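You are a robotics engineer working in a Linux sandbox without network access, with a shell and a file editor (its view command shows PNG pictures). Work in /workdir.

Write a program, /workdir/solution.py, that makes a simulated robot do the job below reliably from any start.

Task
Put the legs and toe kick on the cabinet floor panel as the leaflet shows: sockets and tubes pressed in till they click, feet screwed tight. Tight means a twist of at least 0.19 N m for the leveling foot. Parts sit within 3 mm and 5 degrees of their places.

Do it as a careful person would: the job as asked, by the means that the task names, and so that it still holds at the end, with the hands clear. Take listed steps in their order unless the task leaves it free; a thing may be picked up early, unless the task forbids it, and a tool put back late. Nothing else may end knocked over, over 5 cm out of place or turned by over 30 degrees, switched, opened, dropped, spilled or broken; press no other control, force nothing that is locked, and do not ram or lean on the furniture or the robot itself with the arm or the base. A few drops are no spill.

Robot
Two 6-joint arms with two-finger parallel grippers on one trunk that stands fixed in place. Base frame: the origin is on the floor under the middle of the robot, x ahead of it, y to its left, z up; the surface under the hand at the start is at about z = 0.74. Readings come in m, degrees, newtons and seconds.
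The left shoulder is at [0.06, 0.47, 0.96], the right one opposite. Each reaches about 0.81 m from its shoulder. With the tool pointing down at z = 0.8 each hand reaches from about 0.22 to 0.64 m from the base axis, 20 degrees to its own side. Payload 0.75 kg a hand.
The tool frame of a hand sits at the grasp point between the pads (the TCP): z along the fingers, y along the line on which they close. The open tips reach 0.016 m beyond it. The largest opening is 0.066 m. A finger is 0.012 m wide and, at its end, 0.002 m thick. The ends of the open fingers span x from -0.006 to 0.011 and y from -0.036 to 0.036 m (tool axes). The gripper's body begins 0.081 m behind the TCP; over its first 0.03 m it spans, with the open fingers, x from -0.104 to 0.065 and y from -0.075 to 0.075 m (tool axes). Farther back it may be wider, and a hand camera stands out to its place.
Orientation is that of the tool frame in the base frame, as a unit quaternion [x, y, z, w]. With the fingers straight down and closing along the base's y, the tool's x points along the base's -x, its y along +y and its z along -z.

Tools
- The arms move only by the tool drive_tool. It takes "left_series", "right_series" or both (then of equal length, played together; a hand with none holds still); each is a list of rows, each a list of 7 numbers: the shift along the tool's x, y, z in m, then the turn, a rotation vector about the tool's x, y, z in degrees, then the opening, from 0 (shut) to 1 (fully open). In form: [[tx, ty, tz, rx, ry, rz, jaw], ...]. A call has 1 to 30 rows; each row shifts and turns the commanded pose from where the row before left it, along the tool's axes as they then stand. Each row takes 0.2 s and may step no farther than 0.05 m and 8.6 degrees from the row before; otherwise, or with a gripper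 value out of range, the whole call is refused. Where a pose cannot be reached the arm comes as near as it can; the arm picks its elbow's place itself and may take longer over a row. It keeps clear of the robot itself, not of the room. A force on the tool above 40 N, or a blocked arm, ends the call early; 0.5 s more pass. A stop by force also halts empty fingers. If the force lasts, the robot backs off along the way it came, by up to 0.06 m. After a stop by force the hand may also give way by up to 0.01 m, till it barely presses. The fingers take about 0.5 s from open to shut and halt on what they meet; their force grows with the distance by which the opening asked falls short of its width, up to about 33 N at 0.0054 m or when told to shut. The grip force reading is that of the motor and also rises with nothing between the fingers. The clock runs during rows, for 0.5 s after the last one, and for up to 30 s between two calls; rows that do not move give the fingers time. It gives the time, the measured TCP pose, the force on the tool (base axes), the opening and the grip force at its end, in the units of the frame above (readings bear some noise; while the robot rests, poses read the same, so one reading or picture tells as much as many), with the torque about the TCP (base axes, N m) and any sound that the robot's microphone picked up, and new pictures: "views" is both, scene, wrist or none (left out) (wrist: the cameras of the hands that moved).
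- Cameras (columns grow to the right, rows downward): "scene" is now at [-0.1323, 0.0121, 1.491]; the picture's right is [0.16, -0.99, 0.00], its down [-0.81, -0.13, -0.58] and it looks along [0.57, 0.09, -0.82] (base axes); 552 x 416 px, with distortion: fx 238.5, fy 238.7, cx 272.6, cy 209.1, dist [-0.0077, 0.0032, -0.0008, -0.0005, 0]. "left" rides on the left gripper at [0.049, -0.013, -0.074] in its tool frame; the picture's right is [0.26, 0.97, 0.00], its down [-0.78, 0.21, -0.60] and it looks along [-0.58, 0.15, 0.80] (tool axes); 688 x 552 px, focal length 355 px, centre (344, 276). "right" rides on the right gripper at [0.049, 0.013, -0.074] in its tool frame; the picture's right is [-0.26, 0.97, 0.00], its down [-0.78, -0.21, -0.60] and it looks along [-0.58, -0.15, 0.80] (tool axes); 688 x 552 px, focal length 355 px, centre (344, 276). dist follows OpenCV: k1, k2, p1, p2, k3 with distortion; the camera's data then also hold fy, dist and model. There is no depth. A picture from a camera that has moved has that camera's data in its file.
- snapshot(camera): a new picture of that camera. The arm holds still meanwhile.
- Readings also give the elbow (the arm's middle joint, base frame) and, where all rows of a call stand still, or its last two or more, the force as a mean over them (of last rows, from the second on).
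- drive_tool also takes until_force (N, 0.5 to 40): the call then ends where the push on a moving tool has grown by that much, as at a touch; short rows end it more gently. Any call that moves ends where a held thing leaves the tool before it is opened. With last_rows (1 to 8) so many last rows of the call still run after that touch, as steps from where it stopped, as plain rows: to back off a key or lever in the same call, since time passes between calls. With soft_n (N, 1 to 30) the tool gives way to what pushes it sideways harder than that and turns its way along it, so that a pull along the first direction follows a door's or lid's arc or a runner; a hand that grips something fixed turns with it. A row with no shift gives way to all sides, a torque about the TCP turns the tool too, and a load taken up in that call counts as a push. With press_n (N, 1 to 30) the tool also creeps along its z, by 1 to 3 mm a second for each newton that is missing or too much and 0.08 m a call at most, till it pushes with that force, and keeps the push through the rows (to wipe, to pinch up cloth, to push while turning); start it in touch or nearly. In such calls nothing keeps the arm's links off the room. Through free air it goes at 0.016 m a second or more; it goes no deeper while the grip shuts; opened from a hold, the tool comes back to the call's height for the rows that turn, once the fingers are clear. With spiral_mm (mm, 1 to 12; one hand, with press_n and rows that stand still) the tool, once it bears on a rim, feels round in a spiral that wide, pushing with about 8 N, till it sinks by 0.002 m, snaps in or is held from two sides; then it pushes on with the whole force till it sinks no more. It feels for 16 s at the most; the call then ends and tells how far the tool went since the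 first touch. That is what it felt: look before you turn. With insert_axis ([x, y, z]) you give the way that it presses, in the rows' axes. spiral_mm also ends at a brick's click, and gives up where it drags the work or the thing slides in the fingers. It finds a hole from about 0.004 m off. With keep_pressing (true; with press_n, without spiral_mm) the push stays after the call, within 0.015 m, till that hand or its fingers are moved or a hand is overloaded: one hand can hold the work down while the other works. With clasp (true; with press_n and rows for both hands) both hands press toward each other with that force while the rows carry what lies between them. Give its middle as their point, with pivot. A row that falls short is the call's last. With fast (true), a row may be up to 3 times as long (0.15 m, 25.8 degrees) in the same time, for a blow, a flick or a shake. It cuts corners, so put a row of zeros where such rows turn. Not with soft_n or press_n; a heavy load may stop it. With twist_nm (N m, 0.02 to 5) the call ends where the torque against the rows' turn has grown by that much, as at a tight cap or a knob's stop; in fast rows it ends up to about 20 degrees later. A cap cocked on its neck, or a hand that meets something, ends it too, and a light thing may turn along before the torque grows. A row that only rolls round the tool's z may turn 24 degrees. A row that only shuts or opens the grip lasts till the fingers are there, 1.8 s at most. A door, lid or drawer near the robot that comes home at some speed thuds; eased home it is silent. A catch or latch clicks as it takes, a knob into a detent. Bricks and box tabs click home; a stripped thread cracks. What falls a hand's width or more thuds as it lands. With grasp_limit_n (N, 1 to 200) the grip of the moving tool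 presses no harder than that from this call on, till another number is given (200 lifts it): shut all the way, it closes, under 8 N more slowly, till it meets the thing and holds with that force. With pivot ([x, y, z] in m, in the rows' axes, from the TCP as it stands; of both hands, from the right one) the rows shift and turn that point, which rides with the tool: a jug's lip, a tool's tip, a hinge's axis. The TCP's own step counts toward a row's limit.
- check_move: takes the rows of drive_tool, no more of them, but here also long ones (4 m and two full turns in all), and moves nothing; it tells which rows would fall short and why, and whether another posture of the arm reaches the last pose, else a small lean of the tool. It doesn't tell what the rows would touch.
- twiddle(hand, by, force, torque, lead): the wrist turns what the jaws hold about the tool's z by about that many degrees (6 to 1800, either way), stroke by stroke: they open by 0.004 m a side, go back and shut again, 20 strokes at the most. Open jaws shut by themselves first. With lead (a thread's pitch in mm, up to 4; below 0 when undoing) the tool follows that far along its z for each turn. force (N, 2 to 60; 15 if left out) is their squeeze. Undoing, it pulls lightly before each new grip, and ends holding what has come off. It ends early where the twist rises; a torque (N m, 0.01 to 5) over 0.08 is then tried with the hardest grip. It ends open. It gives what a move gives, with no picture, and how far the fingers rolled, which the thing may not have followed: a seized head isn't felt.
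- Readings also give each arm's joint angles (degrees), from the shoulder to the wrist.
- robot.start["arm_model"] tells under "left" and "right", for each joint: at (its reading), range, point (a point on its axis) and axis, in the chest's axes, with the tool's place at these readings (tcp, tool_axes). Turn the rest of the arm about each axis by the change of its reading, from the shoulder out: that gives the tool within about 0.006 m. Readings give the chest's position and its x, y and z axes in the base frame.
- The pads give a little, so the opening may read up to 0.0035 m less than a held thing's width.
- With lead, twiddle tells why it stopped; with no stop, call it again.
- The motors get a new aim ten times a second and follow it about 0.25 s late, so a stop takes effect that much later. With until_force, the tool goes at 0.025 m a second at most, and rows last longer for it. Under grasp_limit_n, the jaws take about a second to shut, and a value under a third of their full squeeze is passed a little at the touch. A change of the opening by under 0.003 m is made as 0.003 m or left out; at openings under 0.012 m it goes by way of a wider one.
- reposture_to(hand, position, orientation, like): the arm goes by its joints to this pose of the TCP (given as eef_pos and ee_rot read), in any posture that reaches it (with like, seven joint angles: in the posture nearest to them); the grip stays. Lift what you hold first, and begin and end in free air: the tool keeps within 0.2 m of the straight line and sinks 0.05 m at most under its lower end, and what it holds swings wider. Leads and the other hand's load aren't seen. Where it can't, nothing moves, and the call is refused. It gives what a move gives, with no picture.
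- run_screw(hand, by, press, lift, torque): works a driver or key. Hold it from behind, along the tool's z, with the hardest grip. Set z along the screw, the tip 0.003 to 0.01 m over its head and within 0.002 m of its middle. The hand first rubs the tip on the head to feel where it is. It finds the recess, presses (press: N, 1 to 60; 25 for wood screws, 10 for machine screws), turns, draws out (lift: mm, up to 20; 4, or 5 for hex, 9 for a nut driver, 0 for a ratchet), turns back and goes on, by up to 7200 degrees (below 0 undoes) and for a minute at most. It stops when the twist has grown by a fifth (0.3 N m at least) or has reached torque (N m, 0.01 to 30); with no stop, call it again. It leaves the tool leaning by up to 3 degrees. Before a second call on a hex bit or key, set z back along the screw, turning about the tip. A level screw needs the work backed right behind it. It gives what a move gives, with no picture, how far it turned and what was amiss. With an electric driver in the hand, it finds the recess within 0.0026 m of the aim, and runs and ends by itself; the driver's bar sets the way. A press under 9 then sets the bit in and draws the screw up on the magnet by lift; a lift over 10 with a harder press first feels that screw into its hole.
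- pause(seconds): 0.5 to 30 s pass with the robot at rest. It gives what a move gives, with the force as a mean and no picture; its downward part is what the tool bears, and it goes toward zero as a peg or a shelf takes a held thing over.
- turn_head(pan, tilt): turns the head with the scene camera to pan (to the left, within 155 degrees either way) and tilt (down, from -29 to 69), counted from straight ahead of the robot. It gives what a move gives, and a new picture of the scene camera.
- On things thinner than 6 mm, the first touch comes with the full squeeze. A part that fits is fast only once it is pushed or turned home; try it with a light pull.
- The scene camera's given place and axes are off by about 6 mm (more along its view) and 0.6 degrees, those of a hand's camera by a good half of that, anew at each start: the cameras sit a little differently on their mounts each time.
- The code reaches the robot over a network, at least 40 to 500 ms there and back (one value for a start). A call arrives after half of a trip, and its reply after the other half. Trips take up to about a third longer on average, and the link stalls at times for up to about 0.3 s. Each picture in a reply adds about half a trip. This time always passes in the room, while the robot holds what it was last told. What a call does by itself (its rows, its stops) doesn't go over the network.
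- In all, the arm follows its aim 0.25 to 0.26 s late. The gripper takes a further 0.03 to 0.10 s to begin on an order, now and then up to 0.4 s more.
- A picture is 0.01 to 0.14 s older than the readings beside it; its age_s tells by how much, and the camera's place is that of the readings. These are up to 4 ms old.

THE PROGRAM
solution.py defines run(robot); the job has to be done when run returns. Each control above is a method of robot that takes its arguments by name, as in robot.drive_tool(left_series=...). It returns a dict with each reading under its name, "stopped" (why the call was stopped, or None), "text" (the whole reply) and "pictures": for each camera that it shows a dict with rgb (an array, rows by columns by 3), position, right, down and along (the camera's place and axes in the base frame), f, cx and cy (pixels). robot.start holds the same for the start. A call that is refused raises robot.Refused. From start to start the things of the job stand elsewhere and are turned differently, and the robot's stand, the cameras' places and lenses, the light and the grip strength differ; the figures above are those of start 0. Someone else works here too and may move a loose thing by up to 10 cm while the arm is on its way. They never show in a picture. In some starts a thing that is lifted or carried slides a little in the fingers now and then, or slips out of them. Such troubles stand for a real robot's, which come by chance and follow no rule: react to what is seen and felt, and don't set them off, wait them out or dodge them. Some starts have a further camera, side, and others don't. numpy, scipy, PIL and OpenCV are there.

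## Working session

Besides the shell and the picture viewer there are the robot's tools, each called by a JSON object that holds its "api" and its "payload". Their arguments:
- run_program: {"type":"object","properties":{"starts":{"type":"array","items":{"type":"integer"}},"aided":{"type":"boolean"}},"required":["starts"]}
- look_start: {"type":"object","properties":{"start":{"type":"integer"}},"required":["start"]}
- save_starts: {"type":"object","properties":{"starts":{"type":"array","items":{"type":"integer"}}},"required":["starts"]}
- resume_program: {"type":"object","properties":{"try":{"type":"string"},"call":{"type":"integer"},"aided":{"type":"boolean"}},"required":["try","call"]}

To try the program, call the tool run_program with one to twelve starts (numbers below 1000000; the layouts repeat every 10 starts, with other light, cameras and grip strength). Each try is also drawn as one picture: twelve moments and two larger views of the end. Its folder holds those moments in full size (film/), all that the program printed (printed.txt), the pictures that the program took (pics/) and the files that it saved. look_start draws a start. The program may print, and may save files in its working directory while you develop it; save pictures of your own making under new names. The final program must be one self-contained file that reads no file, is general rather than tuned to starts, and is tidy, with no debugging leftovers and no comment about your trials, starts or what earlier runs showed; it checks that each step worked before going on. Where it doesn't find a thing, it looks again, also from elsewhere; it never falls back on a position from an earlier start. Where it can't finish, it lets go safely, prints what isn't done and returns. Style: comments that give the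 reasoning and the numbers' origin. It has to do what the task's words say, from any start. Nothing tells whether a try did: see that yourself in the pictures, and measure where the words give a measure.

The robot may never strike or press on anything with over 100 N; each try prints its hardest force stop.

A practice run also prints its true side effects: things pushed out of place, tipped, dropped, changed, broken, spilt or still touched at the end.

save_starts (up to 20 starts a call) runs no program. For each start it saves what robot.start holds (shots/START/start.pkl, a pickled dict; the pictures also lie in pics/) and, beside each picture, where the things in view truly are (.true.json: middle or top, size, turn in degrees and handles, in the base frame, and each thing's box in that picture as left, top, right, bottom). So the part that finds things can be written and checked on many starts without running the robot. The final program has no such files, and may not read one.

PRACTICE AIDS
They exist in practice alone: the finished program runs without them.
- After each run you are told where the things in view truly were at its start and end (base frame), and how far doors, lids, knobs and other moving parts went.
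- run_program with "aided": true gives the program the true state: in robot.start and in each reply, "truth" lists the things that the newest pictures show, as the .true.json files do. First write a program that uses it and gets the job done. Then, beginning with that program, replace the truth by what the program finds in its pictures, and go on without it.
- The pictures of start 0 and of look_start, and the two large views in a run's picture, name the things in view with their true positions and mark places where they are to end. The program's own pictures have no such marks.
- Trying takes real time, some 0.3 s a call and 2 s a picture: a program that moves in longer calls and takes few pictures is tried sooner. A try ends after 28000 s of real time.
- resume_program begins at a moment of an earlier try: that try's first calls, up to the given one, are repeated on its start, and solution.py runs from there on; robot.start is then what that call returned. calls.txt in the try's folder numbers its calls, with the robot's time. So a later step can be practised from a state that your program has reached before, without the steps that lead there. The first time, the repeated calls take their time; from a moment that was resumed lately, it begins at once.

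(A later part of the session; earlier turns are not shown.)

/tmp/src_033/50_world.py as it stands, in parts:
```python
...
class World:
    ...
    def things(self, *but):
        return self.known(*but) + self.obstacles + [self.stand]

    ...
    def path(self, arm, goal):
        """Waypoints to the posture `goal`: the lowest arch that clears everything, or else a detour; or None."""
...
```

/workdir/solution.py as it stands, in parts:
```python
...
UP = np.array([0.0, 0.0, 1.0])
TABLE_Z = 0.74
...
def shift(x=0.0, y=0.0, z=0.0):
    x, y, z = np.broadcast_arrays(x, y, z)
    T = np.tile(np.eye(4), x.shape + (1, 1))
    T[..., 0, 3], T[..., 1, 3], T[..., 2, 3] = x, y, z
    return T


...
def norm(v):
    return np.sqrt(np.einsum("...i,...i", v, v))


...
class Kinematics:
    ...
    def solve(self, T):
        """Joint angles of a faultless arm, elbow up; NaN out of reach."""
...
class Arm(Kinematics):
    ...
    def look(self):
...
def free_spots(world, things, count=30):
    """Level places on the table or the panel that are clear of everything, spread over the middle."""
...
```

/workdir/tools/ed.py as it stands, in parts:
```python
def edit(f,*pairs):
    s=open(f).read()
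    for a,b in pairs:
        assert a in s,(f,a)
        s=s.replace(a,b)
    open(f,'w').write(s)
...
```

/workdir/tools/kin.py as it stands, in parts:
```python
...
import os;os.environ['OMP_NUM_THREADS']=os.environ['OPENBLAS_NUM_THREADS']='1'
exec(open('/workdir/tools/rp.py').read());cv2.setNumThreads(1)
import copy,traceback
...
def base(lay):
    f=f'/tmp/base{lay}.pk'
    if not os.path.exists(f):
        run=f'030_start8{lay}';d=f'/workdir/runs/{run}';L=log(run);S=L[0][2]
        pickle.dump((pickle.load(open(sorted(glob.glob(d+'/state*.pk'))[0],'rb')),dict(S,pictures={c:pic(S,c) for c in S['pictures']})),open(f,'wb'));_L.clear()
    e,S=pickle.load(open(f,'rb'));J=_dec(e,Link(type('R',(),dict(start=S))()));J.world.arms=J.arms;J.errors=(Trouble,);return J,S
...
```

```bash
cd /workdir && wc -l src/* && awk 'length>130 {print FILENAME": "FNR": "$0}' src/* && grep -n "self.errors" -n src/* && grep -n "self.table\b" src/50_world.py | head -5
```

```text
    12 src/00_head.py
   204 src/10_geometry.py
   140 src/20_shapes.py
    28 src/25_parts.py
   220 src/30_vision.py
   243 src/40_arm.py
   155 src/50_world.py
   264 src/60_find.py
   343 src/70_plan.py
   179 src/75_rig.py
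   197 src/80_hand.py
   577 src/85_job.py
     6 src/90_run.py
  2568 total
src/50_world.py: 126:             options = arm.solve(shift(*(lift * UP + np.outer(drawn_in + lift * np.array([0, 0.1, 0.25, 0.5, 0.8]), inward)).T) @ T)
src/60_find.py: 262:         here, there = (profile[np.abs(heights - height) < 3].max() / np.percentile(profile[counts > 5], 75) for height in (61, 24))
src/80_hand.py: 187:         for spot in sorted([np.array([*base[:2], TABLE_Z]), *free_spots(world, world.things())], key=lambda spot: norm(spot - base)):
src/85_job.py: 158:             trace("push", force, arm.here[:3, 3], arm.force, "snap" * (self.link.heard.count("snap") - clicks), stopped and stopped[:60])
src/85_job.py: 306:             trace("stroke", round(seen * 1000, 1), 5 if quick else 18, reached, len(poses), self.link.readings[arm.side + "_wrist_torque"][2], arm.force, mm(inv(at(poses[reached])) @ at(arm.here))[:3], round(counted * 1000, 1), arm.gap)
src/85_job.py: 494:                 trace("== drag", part.kind.name, carry.arm.side, round(carry.cost, 1), round(bearable, 1), carry.arm.joints(part.pose @ carry.hold).round(), mm(carry.hold))
src/85_job.py: 506:                     trace("== make way", thing.kind.name, carry.arm.side, round(carry.cost, 1), carry.cant, carry.dragged, mm(carry.place))
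src/10_geometry.py:127:        self.errors = np.zeros(21)
src/10_geometry.py:160:        return self.errors[:6] + self.levers(q) * [0, *self.errors[6:10], 0]
src/10_geometry.py:163:        return shift(*self.shoulder) @ from_step([*self.errors[10:15], 0]) @ shift(*-self.shoulder)
src/10_geometry.py:175:        return from_step(self.errors[15:]) @ self.mount
src/10_geometry.py:192:        return q - self._joint_errors(q - self.errors[:6])
src/40_arm.py:239:            self.errors = x * self.SPREAD
src/40_arm.py:243:        self.errors = least_squares(residuals, self.errors / self.SPREAD, method="lm").x * self.SPREAD
src/85_job.py:38:        self.errors = (Trouble, robot.Refused)
src/85_job.py:561:            except self.errors as trouble:
src/85_job.py:574:            except self.errors as trouble:
79:        self.table = None       # those where a part can safely be set down
```

```bash
cd /workdir && sed -n 70,90p src/50_world.py; echo ......; sed -n 118,135p src/50_world.py; echo ......; sed -n 252,264p src/60_find.py; echo ......; sed -n 178,197p src/80_hand.py; echo ......; sed -n 25,45p src/85_job.py; echo ......; sed -n 535,577p src/85_job.py; cat src/90_run.py
```

```text
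        # The robot keeps its hands this far from its stand and its shoulders (check_move shows it).
        self.stand = Thing(Kind("stand", [Block((-300, 185), (-800, 800), (600, 845), BLACK)] + [
            Ring(180, (600, arm.shoulder[2] / MM + 70), BLACK, centre=arm.shoulder[:2] / MM) for arm in arms]), np.eye(4))
        self.panel = None
        self.fitted = []        # parts in their places, posed in the panel's frame
        self.loose = []
        self.obstacles = []     # anything else that stands on the table
        self.top = None         # the cells of the map that are table top
        self.head = None        # the head camera's pose, corrected by the panel
        self.table = None       # those where a part can safely be set down

    @property
    def assembly(self):
        return [self.panel] + [part.moved(self.panel.pose) for part in self.fitted]

    def inset(self, points):
        """How far points lie inside the panel's edge, seen from above."""
        return np.min((0.13, 0.19) - np.abs((points - self.panel.pose[:3, 3]) @ self.panel.pose[:3, :2]), -1)

    def lying(self, kind):
        return [thing for thing in self.loose if thing.kind is kind]
......
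        room = np.where(slack > min(slack[0], slack[-1], 3) - 2, room, -1)
        return room[room < np.minimum(room[0] + 0.15 * way, room[-1] + 0.15 * (way[-1] - way)) - 0.002].min(initial=AMPLE)

    def path(self, arm, goal):
        """Waypoints to the posture `goal`: the lowest arch that clears everything, or else a detour; or None."""
        def raised(q, lift, drawn_in=0.0):
            T = arm.links(q)[2]
            inward = unit((arm.shoulder - T[:3, 3]) * [1, 1, 0])
            options = arm.solve(shift(*(lift * UP + np.outer(drawn_in + lift * np.array([0, 0.1, 0.25, 0.5, 0.8]), inward)).T) @ T)
            return next((option for option in options if arm.slack(option) > min(arm.slack(q), 3) - 1), q)

        def exits(q):
            """Postures in the open, scattered above q, to which the straight way is free."""
            x, y, z, roll = np.random.default_rng(0).uniform([-0.25, -0.2, 0.02, -60], [0.05, 0.2, 0.3, 60], (100, 4)).T
            options = arm.solve(shift(x, y, z) @ arm.links(q)[2] @ turn("z", roll))
            return [option for option in options[arm.slack(options) > 3]
                    if self.room(arm, option[None])[0] > 0.015 and self.margin(arm, [q, option]) > max(widest, 0.004)]

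......
            bore, rim = (brightness(circles(radii, [height], range(0, 360, 15))) for radii in ([3, 6, 9], [14]))
            if np.isfinite(bore).mean() > 0.8 and np.isfinite(rim).mean() > 0.5:
                evidence += sign * np.clip((np.nanmedian(rim) - np.nanpercentile(bore, 25) - 0.7) / 0.25, -2, 3)
    # Seen from the side, a fine seam runs round it 24 mm from the open end.
    heights = np.arange(10, 75, 0.25)
    flank = brightness(circles([15.8], heights, heading(eye) + span(50, 4))).reshape(len(heights), -1)
    lines = ndimage.gaussian_filter1d(flank, 1.5, axis=0) - ndimage.gaussian_filter1d(flank, 4, axis=0)
    counts = np.isfinite(lines).sum(1)
    profile = np.abs(np.nansum(lines, 1)) / np.sqrt(np.maximum(counts, 1))
    if (counts > 5).mean() > 0.25:
        here, there = (profile[np.abs(heights - height) < 3].max() / np.percentile(profile[counts > 5], 75) for height in (61, 24))
        evidence += np.clip((max(here, 3) - max(there, 3)) / 2, -3, 3)
    return evidence
......
            if arm.holds:
                self.abandon(arm)
            raise
        arm.opening = OPEN

    def abandon(self, arm):
        """Let a load that can't be stood up properly down on the nearest free place, or else on what is under it."""
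        world, points = self.world, apply(arm.held.pose, arm.load.kind.outline)
        base = np.array([*arm.held.middle[:2], points[:, 2].min()])
        for spot in sorted([np.array([*base[:2], TABLE_Z]), *free_spots(world, world.things())], key=lambda spot: norm(spot - base)):
            q, landed = arm.joints(shift(*(spot - base)[:2]) @ arm.here), points + spot - base + 0.006 * UP
            if (covers(world.top, landed).all() and clearance(landed, 0, world.things()) > 0.005
                    and arm.slack(q) > 0 and world.path(arm, q)):
                self.travel(arm, q)
                break
        T = arm.here
        while arm.slack(arm.joints(T)) > -3 and world.room(arm, arm.joints(T[None]))[0] > 0.001:
            T = shift(z=-0.002) @ T
        arm.slide(T)
        self.let_go(arm, arm.load.kind.width)
......


def leanings(shifts):
    """The steps of a foot whose leg tips over its socket's edge, so that the foot moves aside by these shifts.

    The foot's middle is 88 mm over the panel, and the edge 28 mm from the axis."""
    tips = np.degrees(shifts[..., ::-1] * [-1, 1] / 0.088)
    return np.concatenate([shifts, 0.22 * norm(shifts)[..., None], tips, 0 * tips[..., :1]], -1)


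class Job(Handler):
    def __init__(self, robot):
        super().__init__(robot)
        self.errors = (Trouble, robot.Refused)
        self.done = 0           # how many of SEATS are finished
        self.cleared = []       # things that have been moved out of the way once
        self.threaded = False   # whether the foot in work is on its thread

    @property
    def caught(self):
        """Whether the part in work is on its thread, or has clicked and not popped out since."""
......
        corners = np.concatenate([apply(thing.pose, thing.kind.corners) for thing in world.known()])
        seen = np.zeros(IN_REACH.shape, bool)
        seen[tuple(np.round((corners - MAP[0, 0])[:, :2] / CELL).astype(int).T)] = True
        world.table = MAP[::5, ::5][(grown(hull(seen), -0.02) & grown(world.top, -0.04))[::5, ::5]]

    def work(self):
        """Seat by seat. After any trouble the hands are freed and everything is looked at anew."""
        moves, muddled = 0, False
        while self.done < len(SEATS) and moves < 20:
            seat, moves = SEATS[self.done], moves + 1
            try:
                if self.world.table is None:
                    self.begin()
                elif muddled:
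                    for arm in self.arms:
                        self.clear_off(arm)
                    self.survey()
                muddled = False
                checkpoint(self)
                if self.advance(seat):
                    if seat.kind is not CLIP:
                        self.world.fitted[-1] = replace(seat)
                    self.done, moves = self.done + 1, 0
                    for arm in self.arms:
                        arm.shunned = []
                    trace("DONE", describe(seat))
            except self.errors as trouble:
                print(f"While fitting {describe(seat)}: {trouble}")
                trace("TROUBLE", trouble)
                for arm in self.arms:
                    arm.shunned.append(arm.q)
                muddled, self.cleared = True, []

    def leave(self):
        """Put down what is still held, and take the hands away."""
        for arm in self.arms if self.world.table is not None else []:
            try:
                self.clear_off(arm)
                self.park(arm)
            except self.errors as trouble:
                print(f"While taking the {arm.side} hand away: {trouble}")
        left = [describe(seat) for seat in SEATS[self.done:]]
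        print("Not done: " + ", ".join(left) if left else "The legs and the toe kick are on.")


def run(robot):
    job = Job(robot)
    job.work()
    job.leave()
```

```bash
cd /workdir && cat tools/ed.py && cat > /tmp/e1.py <<'EOF'
import sys; sys.path.insert(0,'/workdir/tools')
from ed import *
edit('src/50_world.py',
 ('''            options = arm.solve(shift(*(lift * UP + np.outer(drawn_in + lift * np.array([0, 0.1, 0.25, 0.5, 0.8]), inward)).T) @ T)
''','''            offsets = lift * UP + np.outer(drawn_in + lift * np.array([0, 0.1, 0.25, 0.5, 0.8]), inward)
            options = arm.solve(shift(*offsets.T) @ T)
'''),
 ('''        self.head = None        # the head camera's pose, corrected by the panel
        self.table = None       # those where a part can safely be set down
''','''        self.table = None       # those where a part can safely be set down
        self.head = None        # the head camera's pose, corrected by the panel
'''))
edit('src/60_find.py',
 ('''        here, there = (profile[np.abs(heights - height) < 3].max() / np.percentile(profile[counts > 5], 75) for height in (61, 24))
''','''        usual = np.percentile(profile[counts > 5], 75)
        here, there = (profile[np.abs(heights - height) < 3].max() / usual for height in (61, 24))
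'''))
edit('src/80_hand.py',
 ('''        for spot in sorted([np.array([*base[:2], TABLE_Z]), *free_spots(world, world.things())], key=lambda spot: norm(spot - base)):
''','''        spots = [np.array([*base[:2], TABLE_Z]), *free_spots(world, world.things())]
        for spot in sorted(spots, key=lambda spot: norm(spot - base)):
'''))
edit('src/85_job.py',
 ('''        self.errors = (Trouble, robot.Refused)
''','''        # A view that shows next to nothing can leave a fit without data; that, too, calls for a fresh look.
        self.errors = (Trouble, robot.Refused, ValueError, IndexError)
'''))
EOF
python3 /tmp/e1.py; python3 tools/build.py; wc solution.py; awk 'length>130' solution.py; python3 -c "import ast;ast.parse(open('solution.py').read())"; grep -n "open(\|pickle\|trace\|checkpoint\|truth" solution.py
```

```text
def edit(f,*pairs):
    s=open(f).read()
    for a,b in pairs:
        assert a in s,(f,a)
        s=s.replace(a,b)
    open(f,'w').write(s)
def between(f,a,b,new):
    s=open(f).read();i=s.index(a);j=s.index(b,i) if b else len(s)
    open(f,'w').write(s[:i]+new+s[j:])
unused var edges eye
2529 lines; longest 129 ; over 130: 0
  2528  16163 128279 solution.py
835:        truth = inv(np.array([pose for _, pose in sightings]))
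839:            misses = to_step(truth @ fine @ self.tool(q) @ self.camera()) / SIGHTING_SPREAD
```

```bash
cd /workdir && grep -n "truth" src/*; grep -n "def edges" -A22 src/*.py | head -60; sed -n 226,243p src/40_arm.py
```

```text
src/40_arm.py:236:        truth = inv(np.array([pose for _, pose in sightings]))
src/40_arm.py:240:            misses = to_step(truth @ fine @ self.tool(q) @ self.camera()) / SIGHTING_SPREAD
src/20_shapes.py:27:    def edges(self, eye, step):
src/20_shapes.py-28-        """Points on the edges, and the edges' directions there."""
src/20_shapes.py-29-        for axis in range(3):
src/20_shapes.py-30-            n = int((self.high - self.low)[axis] / step)
src/20_shapes.py-31-            values = [[low, high] for low, high in zip(self.low, self.high)]
src/20_shapes.py-32-            values[axis] = np.linspace(self.low[axis], self.high[axis], n + 2)[1:-1]
src/20_shapes.py-33-            points = grid(*values)
src/20_shapes.py-34-            yield points, np.tile(np.eye(3)[axis], (len(points), 1))
src/20_shapes.py-35-
src/20_shapes.py-36-    def distance(self, points):
src/20_shapes.py-37-        return outside(np.maximum(self.low - points, points - self.high))
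src/20_shapes.py-38-
src/20_shapes.py-39-
src/20_shapes.py-40-class Ring:
src/20_shapes.py-41-    def __init__(self, diameter, z, colour, bore=0.0, centre=(0, 0)):
src/20_shapes.py-42-        """Sizes in mm; with no bore it is a cylinder."""
src/20_shapes.py-43-        self.radius, self.bore = diameter * MM / 2, bore * MM / 2
src/20_shapes.py-44-        self.centre = np.array([*centre, 0.0]) * MM
src/20_shapes.py-45-        self.low = self.centre + [-self.radius, -self.radius, z[0] * MM]
src/20_shapes.py-46-        self.high = self.centre + [self.radius, self.radius, z[1] * MM]
src/20_shapes.py-47-        self.colour = np.array(colour, float)
src/20_shapes.py-48-
src/20_shapes.py-49-    def hit(self, eye, rays):
--
src/20_shapes.py:71:    def edges(self, eye, step):
src/20_shapes.py-72-        for radius in filter(None, (self.radius, self.bore)):
src/20_shapes.py-73-            a = np.linspace(0, 2 * np.pi, max(8, int(2 * np.pi * radius / step)), endpoint=False)
src/20_shapes.py-74-            out = np.stack([np.cos(a), np.sin(a), 0 * a], 1)
src/20_shapes.py-75-            for z in (self.low[2], self.high[2]):
src/20_shapes.py-76-                yield self.centre + radius * out + z * UP, np.cross(UP, out)
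src/20_shapes.py-77-        eye = eye - self.centre
src/20_shapes.py-78-        if norm(eye[:2]) > self.radius:
src/20_shapes.py-79-            z = np.linspace(self.low[2], self.high[2], int((self.high - self.low)[2] / step) + 2)[1:-1]
src/20_shapes.py-80-            for side in (-1, 1):
src/20_shapes.py-81-                a = np.arctan2(eye[1], eye[0]) + side * np.arccos(self.radius / norm(eye[:2]))
src/20_shapes.py-82-                foot = self.centre + self.radius * np.array([np.cos(a), np.sin(a), 0])
src/20_shapes.py-83-                yield foot + z[:, None] * UP, np.tile(UP, (len(z), 1))
src/20_shapes.py-84-
src/20_shapes.py-85-    def distance(self, points):
src/20_shapes.py-86-        r, z = norm(points[..., :2] - self.centre[:2]), points[..., 2]
src/20_shapes.py-87-        return outside(np.stack([r - self.radius, np.maximum(self.low[2] - z, z - self.high[2])], -1))
src/20_shapes.py-88-
src/20_shapes.py-89-
src/20_shapes.py-90-def outside(excess):
src/20_shapes.py-91-    """Signed distance to a shape, from the excess over its bounds along each axis."""
src/20_shapes.py-92-    return norm(np.maximum(excess, 0)) + np.minimum(reduce(np.maximum, excess.T), 0)
src/20_shapes.py-93-
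        for finger in view.project(apply(self.here, finger_corners(self.gap)[:, :-1])):
            for pair in zip(finger[:-1], finger[1:]):
                cv2.fillConvexPoly(hidden, cv2.convexHull(np.concatenate(pair).clip(-9999, 9999).astype(np.int32)), 1)
        view.hidden = cv2.dilate(hidden, np.ones((9, 9))) > 0
        return view

    def calibrate(self, sightings):
        """Fit the errors to pairs of a reply and the camera's true pose."""
        q = np.array([self.read_joints(reply) for reply, _ in sightings])
        fine = at(np.array([self.read_pose(reply) for reply, _ in sightings])) @ inv(at(self.links(q)[2]))
        truth = inv(np.array([pose for _, pose in sightings]))

        def residuals(x):
            self.errors = x * self.SPREAD
            misses = to_step(truth @ fine @ self.tool(q) @ self.camera()) / SIGHTING_SPREAD
            return np.concatenate([misses.ravel() / np.sqrt(1 + (misses.ravel() / 4) ** 2) ** 0.5, x])

        self.errors = least_squares(residuals, self.errors / self.SPREAD, method="lm").x * self.SPREAD
```

```bash
cd /workdir && sed -i '236s/truth/sighted/; 240s/truth/sighted/' src/40_arm.py && python3 tools/build.py && md5sum solution.py && cp solution.py /workdir/final_v1.py; df -h /workdir | tail -1
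```

```text
unused var edges eye
2529 lines; longest 129 ; over 130: 0
c8de4a6c7da3f48b00276c442fe6541a  solution.py
/dev/vda        252G   14G   69G  17% /
```

{"api": "run_program", "payload": {"starts": [1000,1001,1002,1003,1004,1005,1006,1007,1008,1009], "aided": false}}

```text
start 1000: the program ran to its end; ended at 1528 s after 984 calls; force stops 0; side effects: none; picture: runs/035_start1000/film.png
truly, at the start (base frame, m): cabinet floor panel middle [0.362, 0.261, 0.749], turned -87.0 degrees; toe kick clip middle [0.559, 0.536, 0.757], turned 7.0 degrees; toe kick clip middle [0.522, 0.626, 0.757], turned 150.0 degrees; toe kick board middle [0.54, 0.238, 0.789], turned -92.0 degrees; leg socket middle [0.41, 0.617, 0.759], turned 141.0 degrees; leg tube middle [0.46, -0.125, 0.755], turned 24.0 degrees; leveling foot middle [0.285, -0.077, 0.757], turned -24.0 degrees; leg socket middle [0.478, 0.515, 0.759], turned -111.0 degrees; leg tube middle [0.378, -0.062, 0.755], turned 160.0 degrees; leveling foot middle [0.295, -0.193, 0.757], turned -67.0 degrees; leg socket middle [0.294, 0.515, 0.759], turned -70.0 degrees; leg tube middle [0.618, 0.068, 0.755], turned -102.0 degrees; leveling foot middle [0.67, 0.21, 0.757], turned 82.0 degrees; leg socket middle [0.299, 0.673, 0.759], turned -129.0 degrees; leg tube middle [0.628, -0.092, 0.755], turned 179.0 degrees; leveling foot middle [0.283, 0.008, 0.757], turned -122.0 degrees
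truly, at the end (base frame, m): cabinet floor panel middle [0.358, 0.264, 0.749], turned -88.0 degrees; toe kick clip middle [0.29, 0.126, 0.803], turned -87.0 degrees; toe kick board middle [0.25, 0.259, 0.807], turned -87.0 degrees; leg socket middle [0.445, 0.132, 0.766], turned 92.0 degrees; leg tube middle [0.434, 0.402, 0.806], turned 140.0 degrees; leveling foot middle [0.434, 0.402, 0.845], turned 24.0 degrees; leg tube middle [0.445, 0.132, 0.806], turned 122.0 degrees; leveling foot middle [0.298, 0.126, 0.845], turned -123.0 degrees; leg tube middle [0.298, 0.126, 0.806], turned -42.0 degrees; leveling foot middle [0.286, 0.396, 0.845], turned -126.0 degrees; leg socket middle [0.434, 0.402, 0.766], turned -178.0 degrees; leg tube middle [0.286, 0.396, 0.806], turned -115.0 degrees; leveling foot middle [0.445, 0.132, 0.845], turned -103.0 degrees
The legs and the toe kick are on.

start 1001: the program ran to its end; ended at 2260 s after 1245 calls; force stops 0; side effects: none; picture: runs/035_start1001/film.png
truly, at the start (base frame, m): cabinet floor panel middle [0.425, 0.2, 0.749], turned -90.0 degrees; toe kick clip middle [0.309, 0.465, 0.757], turned -108.0 degrees; toe kick clip middle [0.41, 0.454, 0.757], turned -57.0 degrees; toe kick board middle [0.642, 0.173, 0.789], turned -100.0 degrees; leg socket middle [0.445, 0.597, 0.759], turned 78.0 degrees; leg tube middle [0.324, -0.242, 0.755], turned -22.0 degrees; leveling foot middle [0.537, -0.167, 0.757], turned -157.0 degrees; leg socket middle [0.296, 0.552, 0.759], turned -86.0 degrees; leg tube middle [0.335, -0.078, 0.755], turned 76.0 degrees; leveling foot middle [0.407, -0.239, 0.757], turned 152.0 degrees; leg socket middle [0.56, 0.485, 0.759], turned 61.0 degrees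; leg tube middle [0.425, -0.141, 0.755], turned -96.0 degrees; leveling foot middle [0.533, -0.077, 0.757], turned 31.0 degrees; leg socket middle [0.325, 0.688, 0.759], turned 153.0 degrees; leg tube middle [0.57, -0.279, 0.755], turned -113.0 degrees; leveling foot middle [0.639, -0.138, 0.757], turned -89.0 degrees
truly, at the end (base frame, m): cabinet floor panel middle [0.42, 0.201, 0.749], turned -90.0 degrees; toe kick board middle [0.312, 0.2, 0.807], turned -90.0 degrees; leg tube middle [0.354, 0.336, 0.806], turned -150.0 degrees; leveling foot middle [0.502, 0.067, 0.845], turned 159.0 degrees; leg tube middle [0.502, 0.337, 0.806], turned -147.0 degrees; leveling foot middle [0.502, 0.337, 0.845], turned -144.0 degrees; leg socket middle [0.502, 0.067, 0.766], turned 0.0 degrees; leg tube middle [0.354, 0.066, 0.806], turned -165.0 degrees; leveling foot middle [0.354, 0.066, 0.845], turned 47.0 degrees; leg socket middle [0.502, 0.337, 0.766], turned 90.0 degrees; leg tube middle [0.502, 0.067, 0.806], turned 120.0 degrees; leveling foot middle [0.354, 0.336, 0.845], turned 56.0 degrees
The legs and the toe kick are on.

start 1002: the program ran to its end; ended at 2557 s after 1341 calls; force stops 0; side effects: none; picture: runs/035_start1002/film.png
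truly, at the start (base frame, m): cabinet floor panel middle [0.416, 0.133, 0.749], turned -92.0 degrees; toe kick clip middle [0.385, 0.479, 0.757], turned -2.0 degrees; toe kick clip middle [0.434, 0.601, 0.757], turned -79.0 degrees; toe kick board middle [0.613, 0.223, 0.789], turned -84.0 degrees; leg socket middle [0.322, 0.388, 0.759], turned -13.0 degrees; leg tube middle [0.675, -0.247, 0.755], turned -21.0 degrees; leveling foot middle [0.412, -0.125, 0.757], turned -76.0 degrees; leg socket middle [0.299, 0.483, 0.759], turned 61.0 degrees; leg tube middle [0.599, -0.349, 0.755], turned -107.0 degrees; leveling foot middle [0.634, -0.142, 0.757], turned 113.0 degrees; leg socket middle [0.477, 0.469, 0.759], turned 83.0 degrees; leg tube middle [0.636, -0.047, 0.755], turned -104.0 degrees; leveling foot middle [0.545, -0.162, 0.757], turned -128.0 degrees; leg socket middle [0.561, 0.485, 0.759], turned 168.0 degrees; leg tube middle [0.467, -0.268, 0.755], turned 58.0 degrees; leveling foot middle [0.311, -0.202, 0.757], turned -27.0 degrees
truly, at the end (base frame, m): cabinet floor panel middle [0.411, 0.131, 0.749], turned -93.0 degrees; toe kick board middle [0.304, 0.135, 0.807], turned -93.0 degrees; leg socket middle [0.5, 0.261, 0.766], turned -3.0 degrees; leg tube middle [0.339, -0.001, 0.806], turned 107.0 degrees; leveling foot middle [0.5, 0.261, 0.845], turned -34.0 degrees; leg tube middle [0.5, 0.261, 0.806], turned -25.0 degrees; leveling foot middle [0.352, 0.269, 0.845], turned 142.0 degrees; leg socket middle [0.487, -0.008, 0.767], turned -93.0 degrees; leg tube middle [0.352, 0.269, 0.806], turned 105.0 degrees; leveling foot middle [0.487, -0.009, 0.845], turned -130.0 degrees; leg tube middle [0.487, -0.009, 0.806], turned 177.0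 degrees; leveling foot middle [0.339, -0.001, 0.845], turned -29.0 degrees
While fitting the socket at the rear right: the socket is not where it was
While fitting the socket at the front left: the socket has slid too far in the fingers
While fitting the socket at the front left: there is no room to set the socket down
While fitting the tube at the rear left: stopped in row 8 (right hand): the held thing left the tool; the commanded pose is now the measured one
The legs and the toe kick are on.

start 1003: the program ran to its end; ended at 1611 s after 1015 calls; force stops 0; side effects: none; picture: runs/035_start1003/film.png
truly, at the start (base frame, m): cabinet floor panel middle [0.406, 0.228, 0.749], turned -91.0 degrees; toe kick clip middle [0.587, 0.629, 0.757], turned -155.0 degrees; toe kick clip middle [0.587, 0.463, 0.757], turned -3.0 degrees; toe kick board middle [0.636, 0.148, 0.789], turned -98.0 degrees; leg socket middle [0.333, 0.523, 0.759], turned -90.0 degrees; leg tube middle [0.387, -0.009, 0.755], turned 85.0 degrees; leveling foot middle [0.534, -0.025, 0.757], turned 161.0 degrees; leg socket middle [0.293, 0.652, 0.759], turned -78.0 degrees; leg tube middle [0.312, -0.285, 0.755], turned 59.0 degrees; leveling foot middle [0.352, -0.11, 0.757], turned -99.0 degrees; leg socket middle [0.429, 0.504, 0.759], turned -153.0 degrees; leg tube middle [0.466, -0.126, 0.755], turned -178.0 degrees; leveling foot middle [0.623, -0.119, 0.757], turned -153.0 degrees; leg socket middle [0.42, 0.593, 0.759], turned -107.0 degrees; leg tube middle [0.445, -0.251, 0.755], turned 69.0 degrees; leveling foot middle [0.614, -0.238, 0.757], turned 110.0 degrees
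truly, at the end (base frame, m): cabinet floor panel middle [0.402, 0.23, 0.749], turned -91.0 degrees; toe kick board middle [0.293, 0.23, 0.807], turned -91.0 degrees; leg tube middle [0.338, 0.366, 0.806], turned -135.0 degrees; leveling foot middle [0.333, 0.096, 0.845], turned -170.0 degrees; leg tube middle [0.481, 0.093, 0.806], turned 164.0 degrees; leveling foot middle [0.481, 0.093, 0.845], turned -85.0 degrees; leg socket middle [0.486, 0.363, 0.766], turned 179.0 degrees; leg tube middle [0.333, 0.096, 0.806], turned -166.0 degrees; leveling foot middle [0.338, 0.366, 0.845], turned -27.0 degrees; leg socket middle [0.481, 0.093, 0.766], turned 179.0 degrees; leg tube middle [0.486, 0.363, 0.806], turned 163.0 degrees; leveling foot middle [0.486, 0.363, 0.845], turned -144.0 degrees
While fitting the socket at the front left: the socket is not where it was
The legs and the toe kick are on.

start 1004: the program ran to its end; ended at 2380 s after 1132 calls; force stops 0; side effects: none; picture: runs/035_start1004/film.png
truly, at the start (base frame, m): cabinet floor panel middle [0.418, 0.224, 0.749], turned -91.0 degrees; toe kick clip middle [0.584, 0.487, 0.757], turned 70.0 degrees; toe kick clip middle [0.476, 0.654, 0.757], turned -71.0 degrees; toe kick board middle [0.659, 0.174, 0.789], turned 89.0 degrees; leg socket middle [0.294, 0.499, 0.759], turned 173.0 degrees; leg tube middle [0.317, -0.077, 0.755], turned 1.0 degrees; leveling foot middle [0.438, -0.027, 0.757], turned 90.0 degrees; leg socket middle [0.385, 0.469, 0.759], turned 170.0 degrees; leg tube middle [0.567, -0.156, 0.755], turned 52.0 degrees; leveling foot middle [0.375, -0.191, 0.757], turned -173.0 degrees; leg socket middle [0.492, 0.5, 0.759], turned 173.0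 degrees; leg tube middle [0.399, -0.106, 0.755], turned 71.0 degrees; leveling foot middle [0.574, -0.244, 0.757], turned -3.0 degrees; leg socket middle [0.367, 0.686, 0.759], turned 164.0 degrees; leg tube middle [0.391, -0.292, 0.755], turned -84.0 degrees; leveling foot middle [0.673, -0.181, 0.757], turned 78.0 degrees
truly, at the end (base frame, m): cabinet floor panel middle [0.416, 0.225, 0.749], turned -91.0 degrees; toe kick clip middle [0.339, 0.092, 0.803], turned -91.0 degrees; toe kick board middle [0.307, 0.227, 0.807], turned -91.0 degrees; leg tube middle [0.501, 0.358, 0.806], turned 164.0 degrees; leveling foot middle [0.495, 0.088, 0.845], turned 104.0 degrees; leg socket middle [0.501, 0.358, 0.766], turned 179.0 degrees; leg tube middle [0.353, 0.362, 0.806], turned -136.0 degrees; leveling foot middle [0.501, 0.358, 0.845], turned -143.0 degrees; leg socket middle [0.495, 0.088, 0.766], turned 89.0 degrees; leg tube middle [0.495, 0.088, 0.806], turned 119.0 degrees; leveling foot middle [0.347, 0.092, 0.845], turned 11.0 degrees; leg socket middle [0.347, 0.092, 0.766], turned 89.0 degrees; leg tube middle [0.347, 0.092, 0.806], turned -47.0 degrees; leveling foot middle [0.353, 0.362, 0.845], turned -163.0 degrees
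The legs and the toe kick are on.

start 1005: the program ran to its end; ended at 2144 s after 1136 calls; force stops 0; side effects: none; picture: runs/035_start1005/film.png
truly, at the start (base frame, m): cabinet floor panel middle [0.425, 0.1, 0.749], turned -90.0 degrees; toe kick clip middle [0.679, 0.095, 0.757], turned 115.0 degrees; toe kick clip middle [0.505, 0.495, 0.757], turned -78.0 degrees; toe kick board middle [0.601, 0.1, 0.789], turned -90.0 degrees; leg socket middle [0.406, 0.459, 0.759], turned -68.0 degrees; leg tube middle [0.462, -0.247, 0.755], turned -152.0 degrees; leveling foot middle [0.553, -0.201, 0.757], turned -149.0 degrees; leg socket middle [0.328, 0.37, 0.759], turned -160.0 degrees; leg tube middle [0.351, -0.124, 0.755], turned 80.0 degrees; leveling foot middle [0.656, -0.146, 0.757], turned -42.0 degrees; leg socket middle [0.393, 0.608, 0.759], turned 96.0 degrees; leg tube middle [0.355, -0.179, 0.755], turned -111.0 degrees; leveling foot middle [0.331, -0.25, 0.757], turned -71.0 degrees; leg socket middle [0.538, 0.415, 0.759], turned 1.0 degrees; leg tube middle [0.351, -0.337, 0.755], turned 103.0 degrees; leveling foot middle [0.513, -0.375, 0.757], turned 39.0 degrees
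truly, at the end (base frame, m): cabinet floor panel middle [0.42, 0.1, 0.749], turned -90.0 degrees; toe kick clip middle [0.346, -0.035, 0.803], turned -90.0 degrees; toe kick board middle [0.312, 0.101, 0.807], turned -90.0 degrees; leg socket middle [0.502, 0.235, 0.766], turned -90.0 degrees; leg tube middle [0.502, -0.035, 0.806], turned -179.0 degrees; leveling foot middle [0.502, -0.036, 0.845], turned -164.0 degrees; leg tube middle [0.354, -0.036, 0.806], turned -30.0 degrees; leveling foot middle [0.354, 0.235, 0.845], turned -15.0 degrees; leg tube middle [0.354, 0.235, 0.806], turned 119.0 degrees; leveling foot middle [0.354, -0.036, 0.845], turned -57.0 degrees; leg socket middle [0.502, -0.035, 0.767], turned -90.0 degrees; leg tube middle [0.502, 0.235, 0.806], turned -164.0 degrees; leveling foot middle [0.502, 0.235, 0.845], turned 84.0 degrees
The legs and the toe kick are on.

start 1006: the program ran to its end; ended at 2117 s after 1265 calls; force stops 0; side effects: none; picture: runs/035_start1006/film.png
truly, at the start (base frame, m): cabinet floor panel middle [0.421, 0.151, 0.749], turned -90.0 degrees; toe kick clip middle [0.557, 0.438, 0.757], turned -74.0 degrees; toe kick clip middle [0.505, 0.579, 0.757], turned 149.0 degrees; toe kick board middle [0.651, 0.098, 0.789], turned 105.0 degrees; leg socket middle [0.333, 0.639, 0.759], turned -50.0 degrees; leg tube middle [0.53, -0.3, 0.755], turned -68.0 degrees; leveling foot middle [0.519, -0.093, 0.757], turned 87.0 degrees; leg socket middle [0.314, 0.436, 0.759], turned -130.0 degrees; leg tube middle [0.38, -0.198, 0.755], turned 87.0 degrees; leveling foot middle [0.405, -0.103, 0.757], turned 130.0 degrees; leg socket middle [0.443, 0.417, 0.759], turned -61.0 degrees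; leg tube middle [0.333, -0.282, 0.755], turned 124.0 degrees; leveling foot middle [0.579, -0.177, 0.757], turned 161.0 degrees; leg socket middle [0.413, 0.535, 0.759], turned -50.0 degrees; leg tube middle [0.409, -0.282, 0.755], turned -41.0 degrees; leveling foot middle [0.48, -0.218, 0.757], turned -121.0 degrees
truly, at the end (base frame, m): cabinet floor panel middle [0.412, 0.157, 0.749], turned -89.0 degrees; toe kick board middle [0.304, 0.156, 0.807], turned -89.0 degrees; leg tube middle [0.492, 0.293, 0.806], turned 150.0 degrees; leveling foot middle [0.344, 0.29, 0.845], turned 105.0 degrees; leg socket middle [0.344, 0.29, 0.766], turned -179.0 degrees; leg tube middle [0.497, 0.023, 0.806], turned -103.0 degrees; leveling foot middle [0.492, 0.293, 0.845], turned -91.0 degrees; leg socket middle [0.497, 0.023, 0.766], turned 1.0 degrees; leg tube middle [0.349, 0.02, 0.806], turned -118.0 degrees; leveling foot middle [0.497, 0.023, 0.845], turned -154.0 degrees; leg socket middle [0.492, 0.293, 0.766], turned -89.0 degrees; leg tube middle [0.344, 0.29, 0.806], turned -164.0 degrees; leveling foot middle [0.349, 0.02, 0.845], turned -90.0 degrees
The legs and the toe kick are on.

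start 1007: the program ran to its end; ended at 1929 s after 1187 calls; force stops 0; side effects: none; picture: runs/035_start1007/film.png
truly, at the start (base frame, m): cabinet floor panel middle [0.425, 0.2, 0.749], turned -90.0 degrees; toe kick clip middle [0.61, 0.52, 0.757], turned 58.0 degrees; toe kick clip middle [0.516, 0.547, 0.757], turned 170.0 degrees; toe kick board middle [0.691, 0.175, 0.789], turned -88.0 degrees; leg socket middle [0.329, 0.517, 0.759], turned -111.0 degrees; leg tube middle [0.389, -0.041, 0.755], turned 137.0 degrees; leveling foot middle [0.5, -0.036, 0.757], turned 89.0 degrees; leg socket middle [0.419, 0.536, 0.759], turned 160.0 degrees; leg tube middle [0.521, -0.127, 0.755], turned 158.0 degrees; leveling foot middle [0.366, -0.238, 0.757], turned -143.0 degrees; leg socket middle [0.658, 0.601, 0.759], turned 92.0 degrees; leg tube middle [0.62, 0.054, 0.755], turned -120.0 degrees; leveling foot middle [0.493, -0.291, 0.757], turned -84.0 degrees; leg socket middle [0.455, 0.656, 0.759], turned 33.0 degrees; leg tube middle [0.334, -0.148, 0.755], turned 131.0 degrees; leveling foot middle [0.669, -0.175, 0.757], turned 119.0 degrees
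truly, at the end (base frame, m): cabinet floor panel middle [0.421, 0.202, 0.749], turned -90.0 degrees; toe kick board middle [0.311, 0.202, 0.807], turned -91.0 degrees; leg tube middle [0.354, 0.067, 0.806], turned 120.0 degrees; leveling foot middle [0.502, 0.066, 0.845], turned 58.0 degrees; leg tube middle [0.356, 0.337, 0.806], turned -144.0 degrees; leveling foot middle [0.354, 0.067, 0.845], turned -158.0 degrees; leg socket middle [0.502, 0.066, 0.766], turned 0.0 degrees; leg tube middle [0.502, 0.066, 0.806], turned -74.0 degrees; leveling foot middle [0.504, 0.336, 0.845], turned -39.0 degrees; leg socket middle [0.504, 0.336, 0.766], turned 0.0 degrees; leg tube middle [0.504, 0.336, 0.806], turned -148.0 degrees; leveling foot middle [0.356, 0.337, 0.845], turned -106.0 degrees
While fitting the clip at the front left: the clip is not where it was
The legs and the toe kick are on.

start 1008: the program did not end by itself; ended at 327 s after 175 calls; force stops 0; side effects: none; picture: runs/035_start1008/film.png
truly, at the start (base frame, m): cabinet floor panel middle [0.356, 0.166, 0.749], turned -92.0 degrees; toe kick clip middle [0.516, 0.488, 0.757], turned 120.0 degrees; toe kick clip middle [0.254, 0.49, 0.757], turned 86.0 degrees; toe kick board middle [0.54, 0.154, 0.789], turned -89.0 degrees; leg socket middle [0.312, 0.412, 0.759], turned -110.0 degrees; leg tube middle [0.576, -0.173, 0.755], turned -143.0 degrees; leveling foot middle [0.459, -0.167, 0.757], turned -66.0 degrees; leg socket middle [0.359, 0.526, 0.759], turned 109.0 degrees; leg tube middle [0.449, -0.072, 0.755], turned -107.0 degrees; leveling foot middle [0.285, -0.135, 0.757], turned 11.0 degrees; leg socket middle [0.407, 0.412, 0.759], turned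 111.0 degrees; leg tube middle [0.664, 0.066, 0.755], turned 133.0 degrees; leveling foot middle [0.3, -0.298, 0.757], turned -117.0 degrees; leg socket middle [0.487, 0.572, 0.759], turned 107.0 degrees; leg tube middle [0.515, -0.268, 0.755], turned 96.0 degrees; leveling foot middle [0.51, -0.34, 0.757], turned 158.0 degrees
truly, at the end (base frame, m): cabinet floor panel middle [0.355, 0.166, 0.749], turned -92.0 degrees; toe kick clip middle [0.516, 0.488, 0.757], turned 120.0 degrees; toe kick clip middle [0.254, 0.49, 0.757], turned 86.0 degrees; toe kick board middle [0.54, 0.154, 0.789], turned -89.0 degrees; leg socket middle [0.294, 0.304, 0.767], turned -92.0 degrees; leg tube middle [0.576, -0.173, 0.755], turned -143.0 degrees; leveling foot middle [0.459, -0.167, 0.757], turned -66.0 degrees; leg socket middle [0.284, 0.034, 0.767], turned -2.0 degrees; leg tube middle [0.449, -0.072, 0.755], turned -107.0 degrees; leveling foot middle [0.285, -0.135, 0.757], turned 11.0 degrees; leg socket middle [0.442, 0.298, 0.767], turned 88.0 degrees; leg tube middle [0.664, 0.066, 0.755], turned 133.0 degrees; leveling foot middle [0.3, -0.298, 0.757], turned -117.0 degrees; leg socket middle [0.432, 0.028, 0.767], turned 88.0 degrees; leg tube middle [0.515, -0.268, 0.755], turned 96.0 degrees; leveling foot middle [0.51, -0.34, 0.757], turned 158.0 degrees

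start 1009: the program ran to its end; ended at 1817 s after 1135 calls; force stops 0; side effects: none; picture: runs/035_start1009/film.png
truly, at the start (base frame, m): cabinet floor panel middle [0.357, 0.359, 0.749], turned -89.0 degrees; toe kick clip middle [0.568, 0.667, 0.757], turned 0.0 degrees; toe kick clip middle [0.373, 0.682, 0.757], turned -22.0 degrees; toe kick board middle [0.53, 0.251, 0.789], turned -90.0 degrees; leg socket middle [0.469, 0.697, 0.759], turned -83.0 degrees; leg tube middle [0.324, 0.039, 0.755], turned 46.0 degrees; leveling foot middle [0.445, -0.067, 0.757], turned 15.0 degrees; leg socket middle [0.257, 0.727, 0.759], turned -57.0 degrees; leg tube middle [0.669, 0.045, 0.755], turned 80.0 degrees; leveling foot middle [0.627, 0.126, 0.757], turned 165.0 degrees; leg socket middle [0.433, 0.799, 0.759], turned 70.0 degrees; leg tube middle [0.576, -0.033, 0.755], turned -91.0 degrees; leveling foot middle [0.644, 0.329, 0.757], turned -57.0 degrees; leg socket middle [0.483, 0.615, 0.759], turned 85.0 degrees; leg tube middle [0.43, 0.107, 0.755], turned -101.0 degrees; leveling foot middle [0.56, -0.136, 0.757], turned 1.0 degrees
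truly, at the end (base frame, m): cabinet floor panel middle [0.348, 0.364, 0.749], turned -89.0 degrees; toe kick clip middle [0.276, 0.229, 0.803], turned -89.0 degrees; toe kick clip middle [0.273, 0.498, 0.803], turned -89.0 degrees; toe kick board middle [0.241, 0.363, 0.807], turned -90.0 degrees; leg socket middle [0.429, 0.5, 0.766], turned -89.0 degrees; leg tube middle [0.429, 0.5, 0.806], turned 165.0 degrees; leveling foot middle [0.284, 0.229, 0.845], turned -165.0 degrees; leg socket middle [0.281, 0.499, 0.767], turned -89.0 degrees; leg tube middle [0.281, 0.499, 0.806], turned -128.0 degrees; leveling foot middle [0.432, 0.23, 0.845], turned -136.0 degrees; leg socket middle [0.432, 0.23, 0.766], turned 1.0 degrees; leg tube middle [0.284, 0.229, 0.806], turned -148.0 degrees; leveling foot middle [0.429, 0.5, 0.845], turned -40.0 degrees; leg tube middle [0.432, 0.23, 0.806], turned 150.0 degrees; leveling foot middle [0.281, 0.498, 0.845], turned 92.0 degrees
While fitting the tube at the rear right: the board keeps sliding in the fingers
The legs and the toe kick are on.
```

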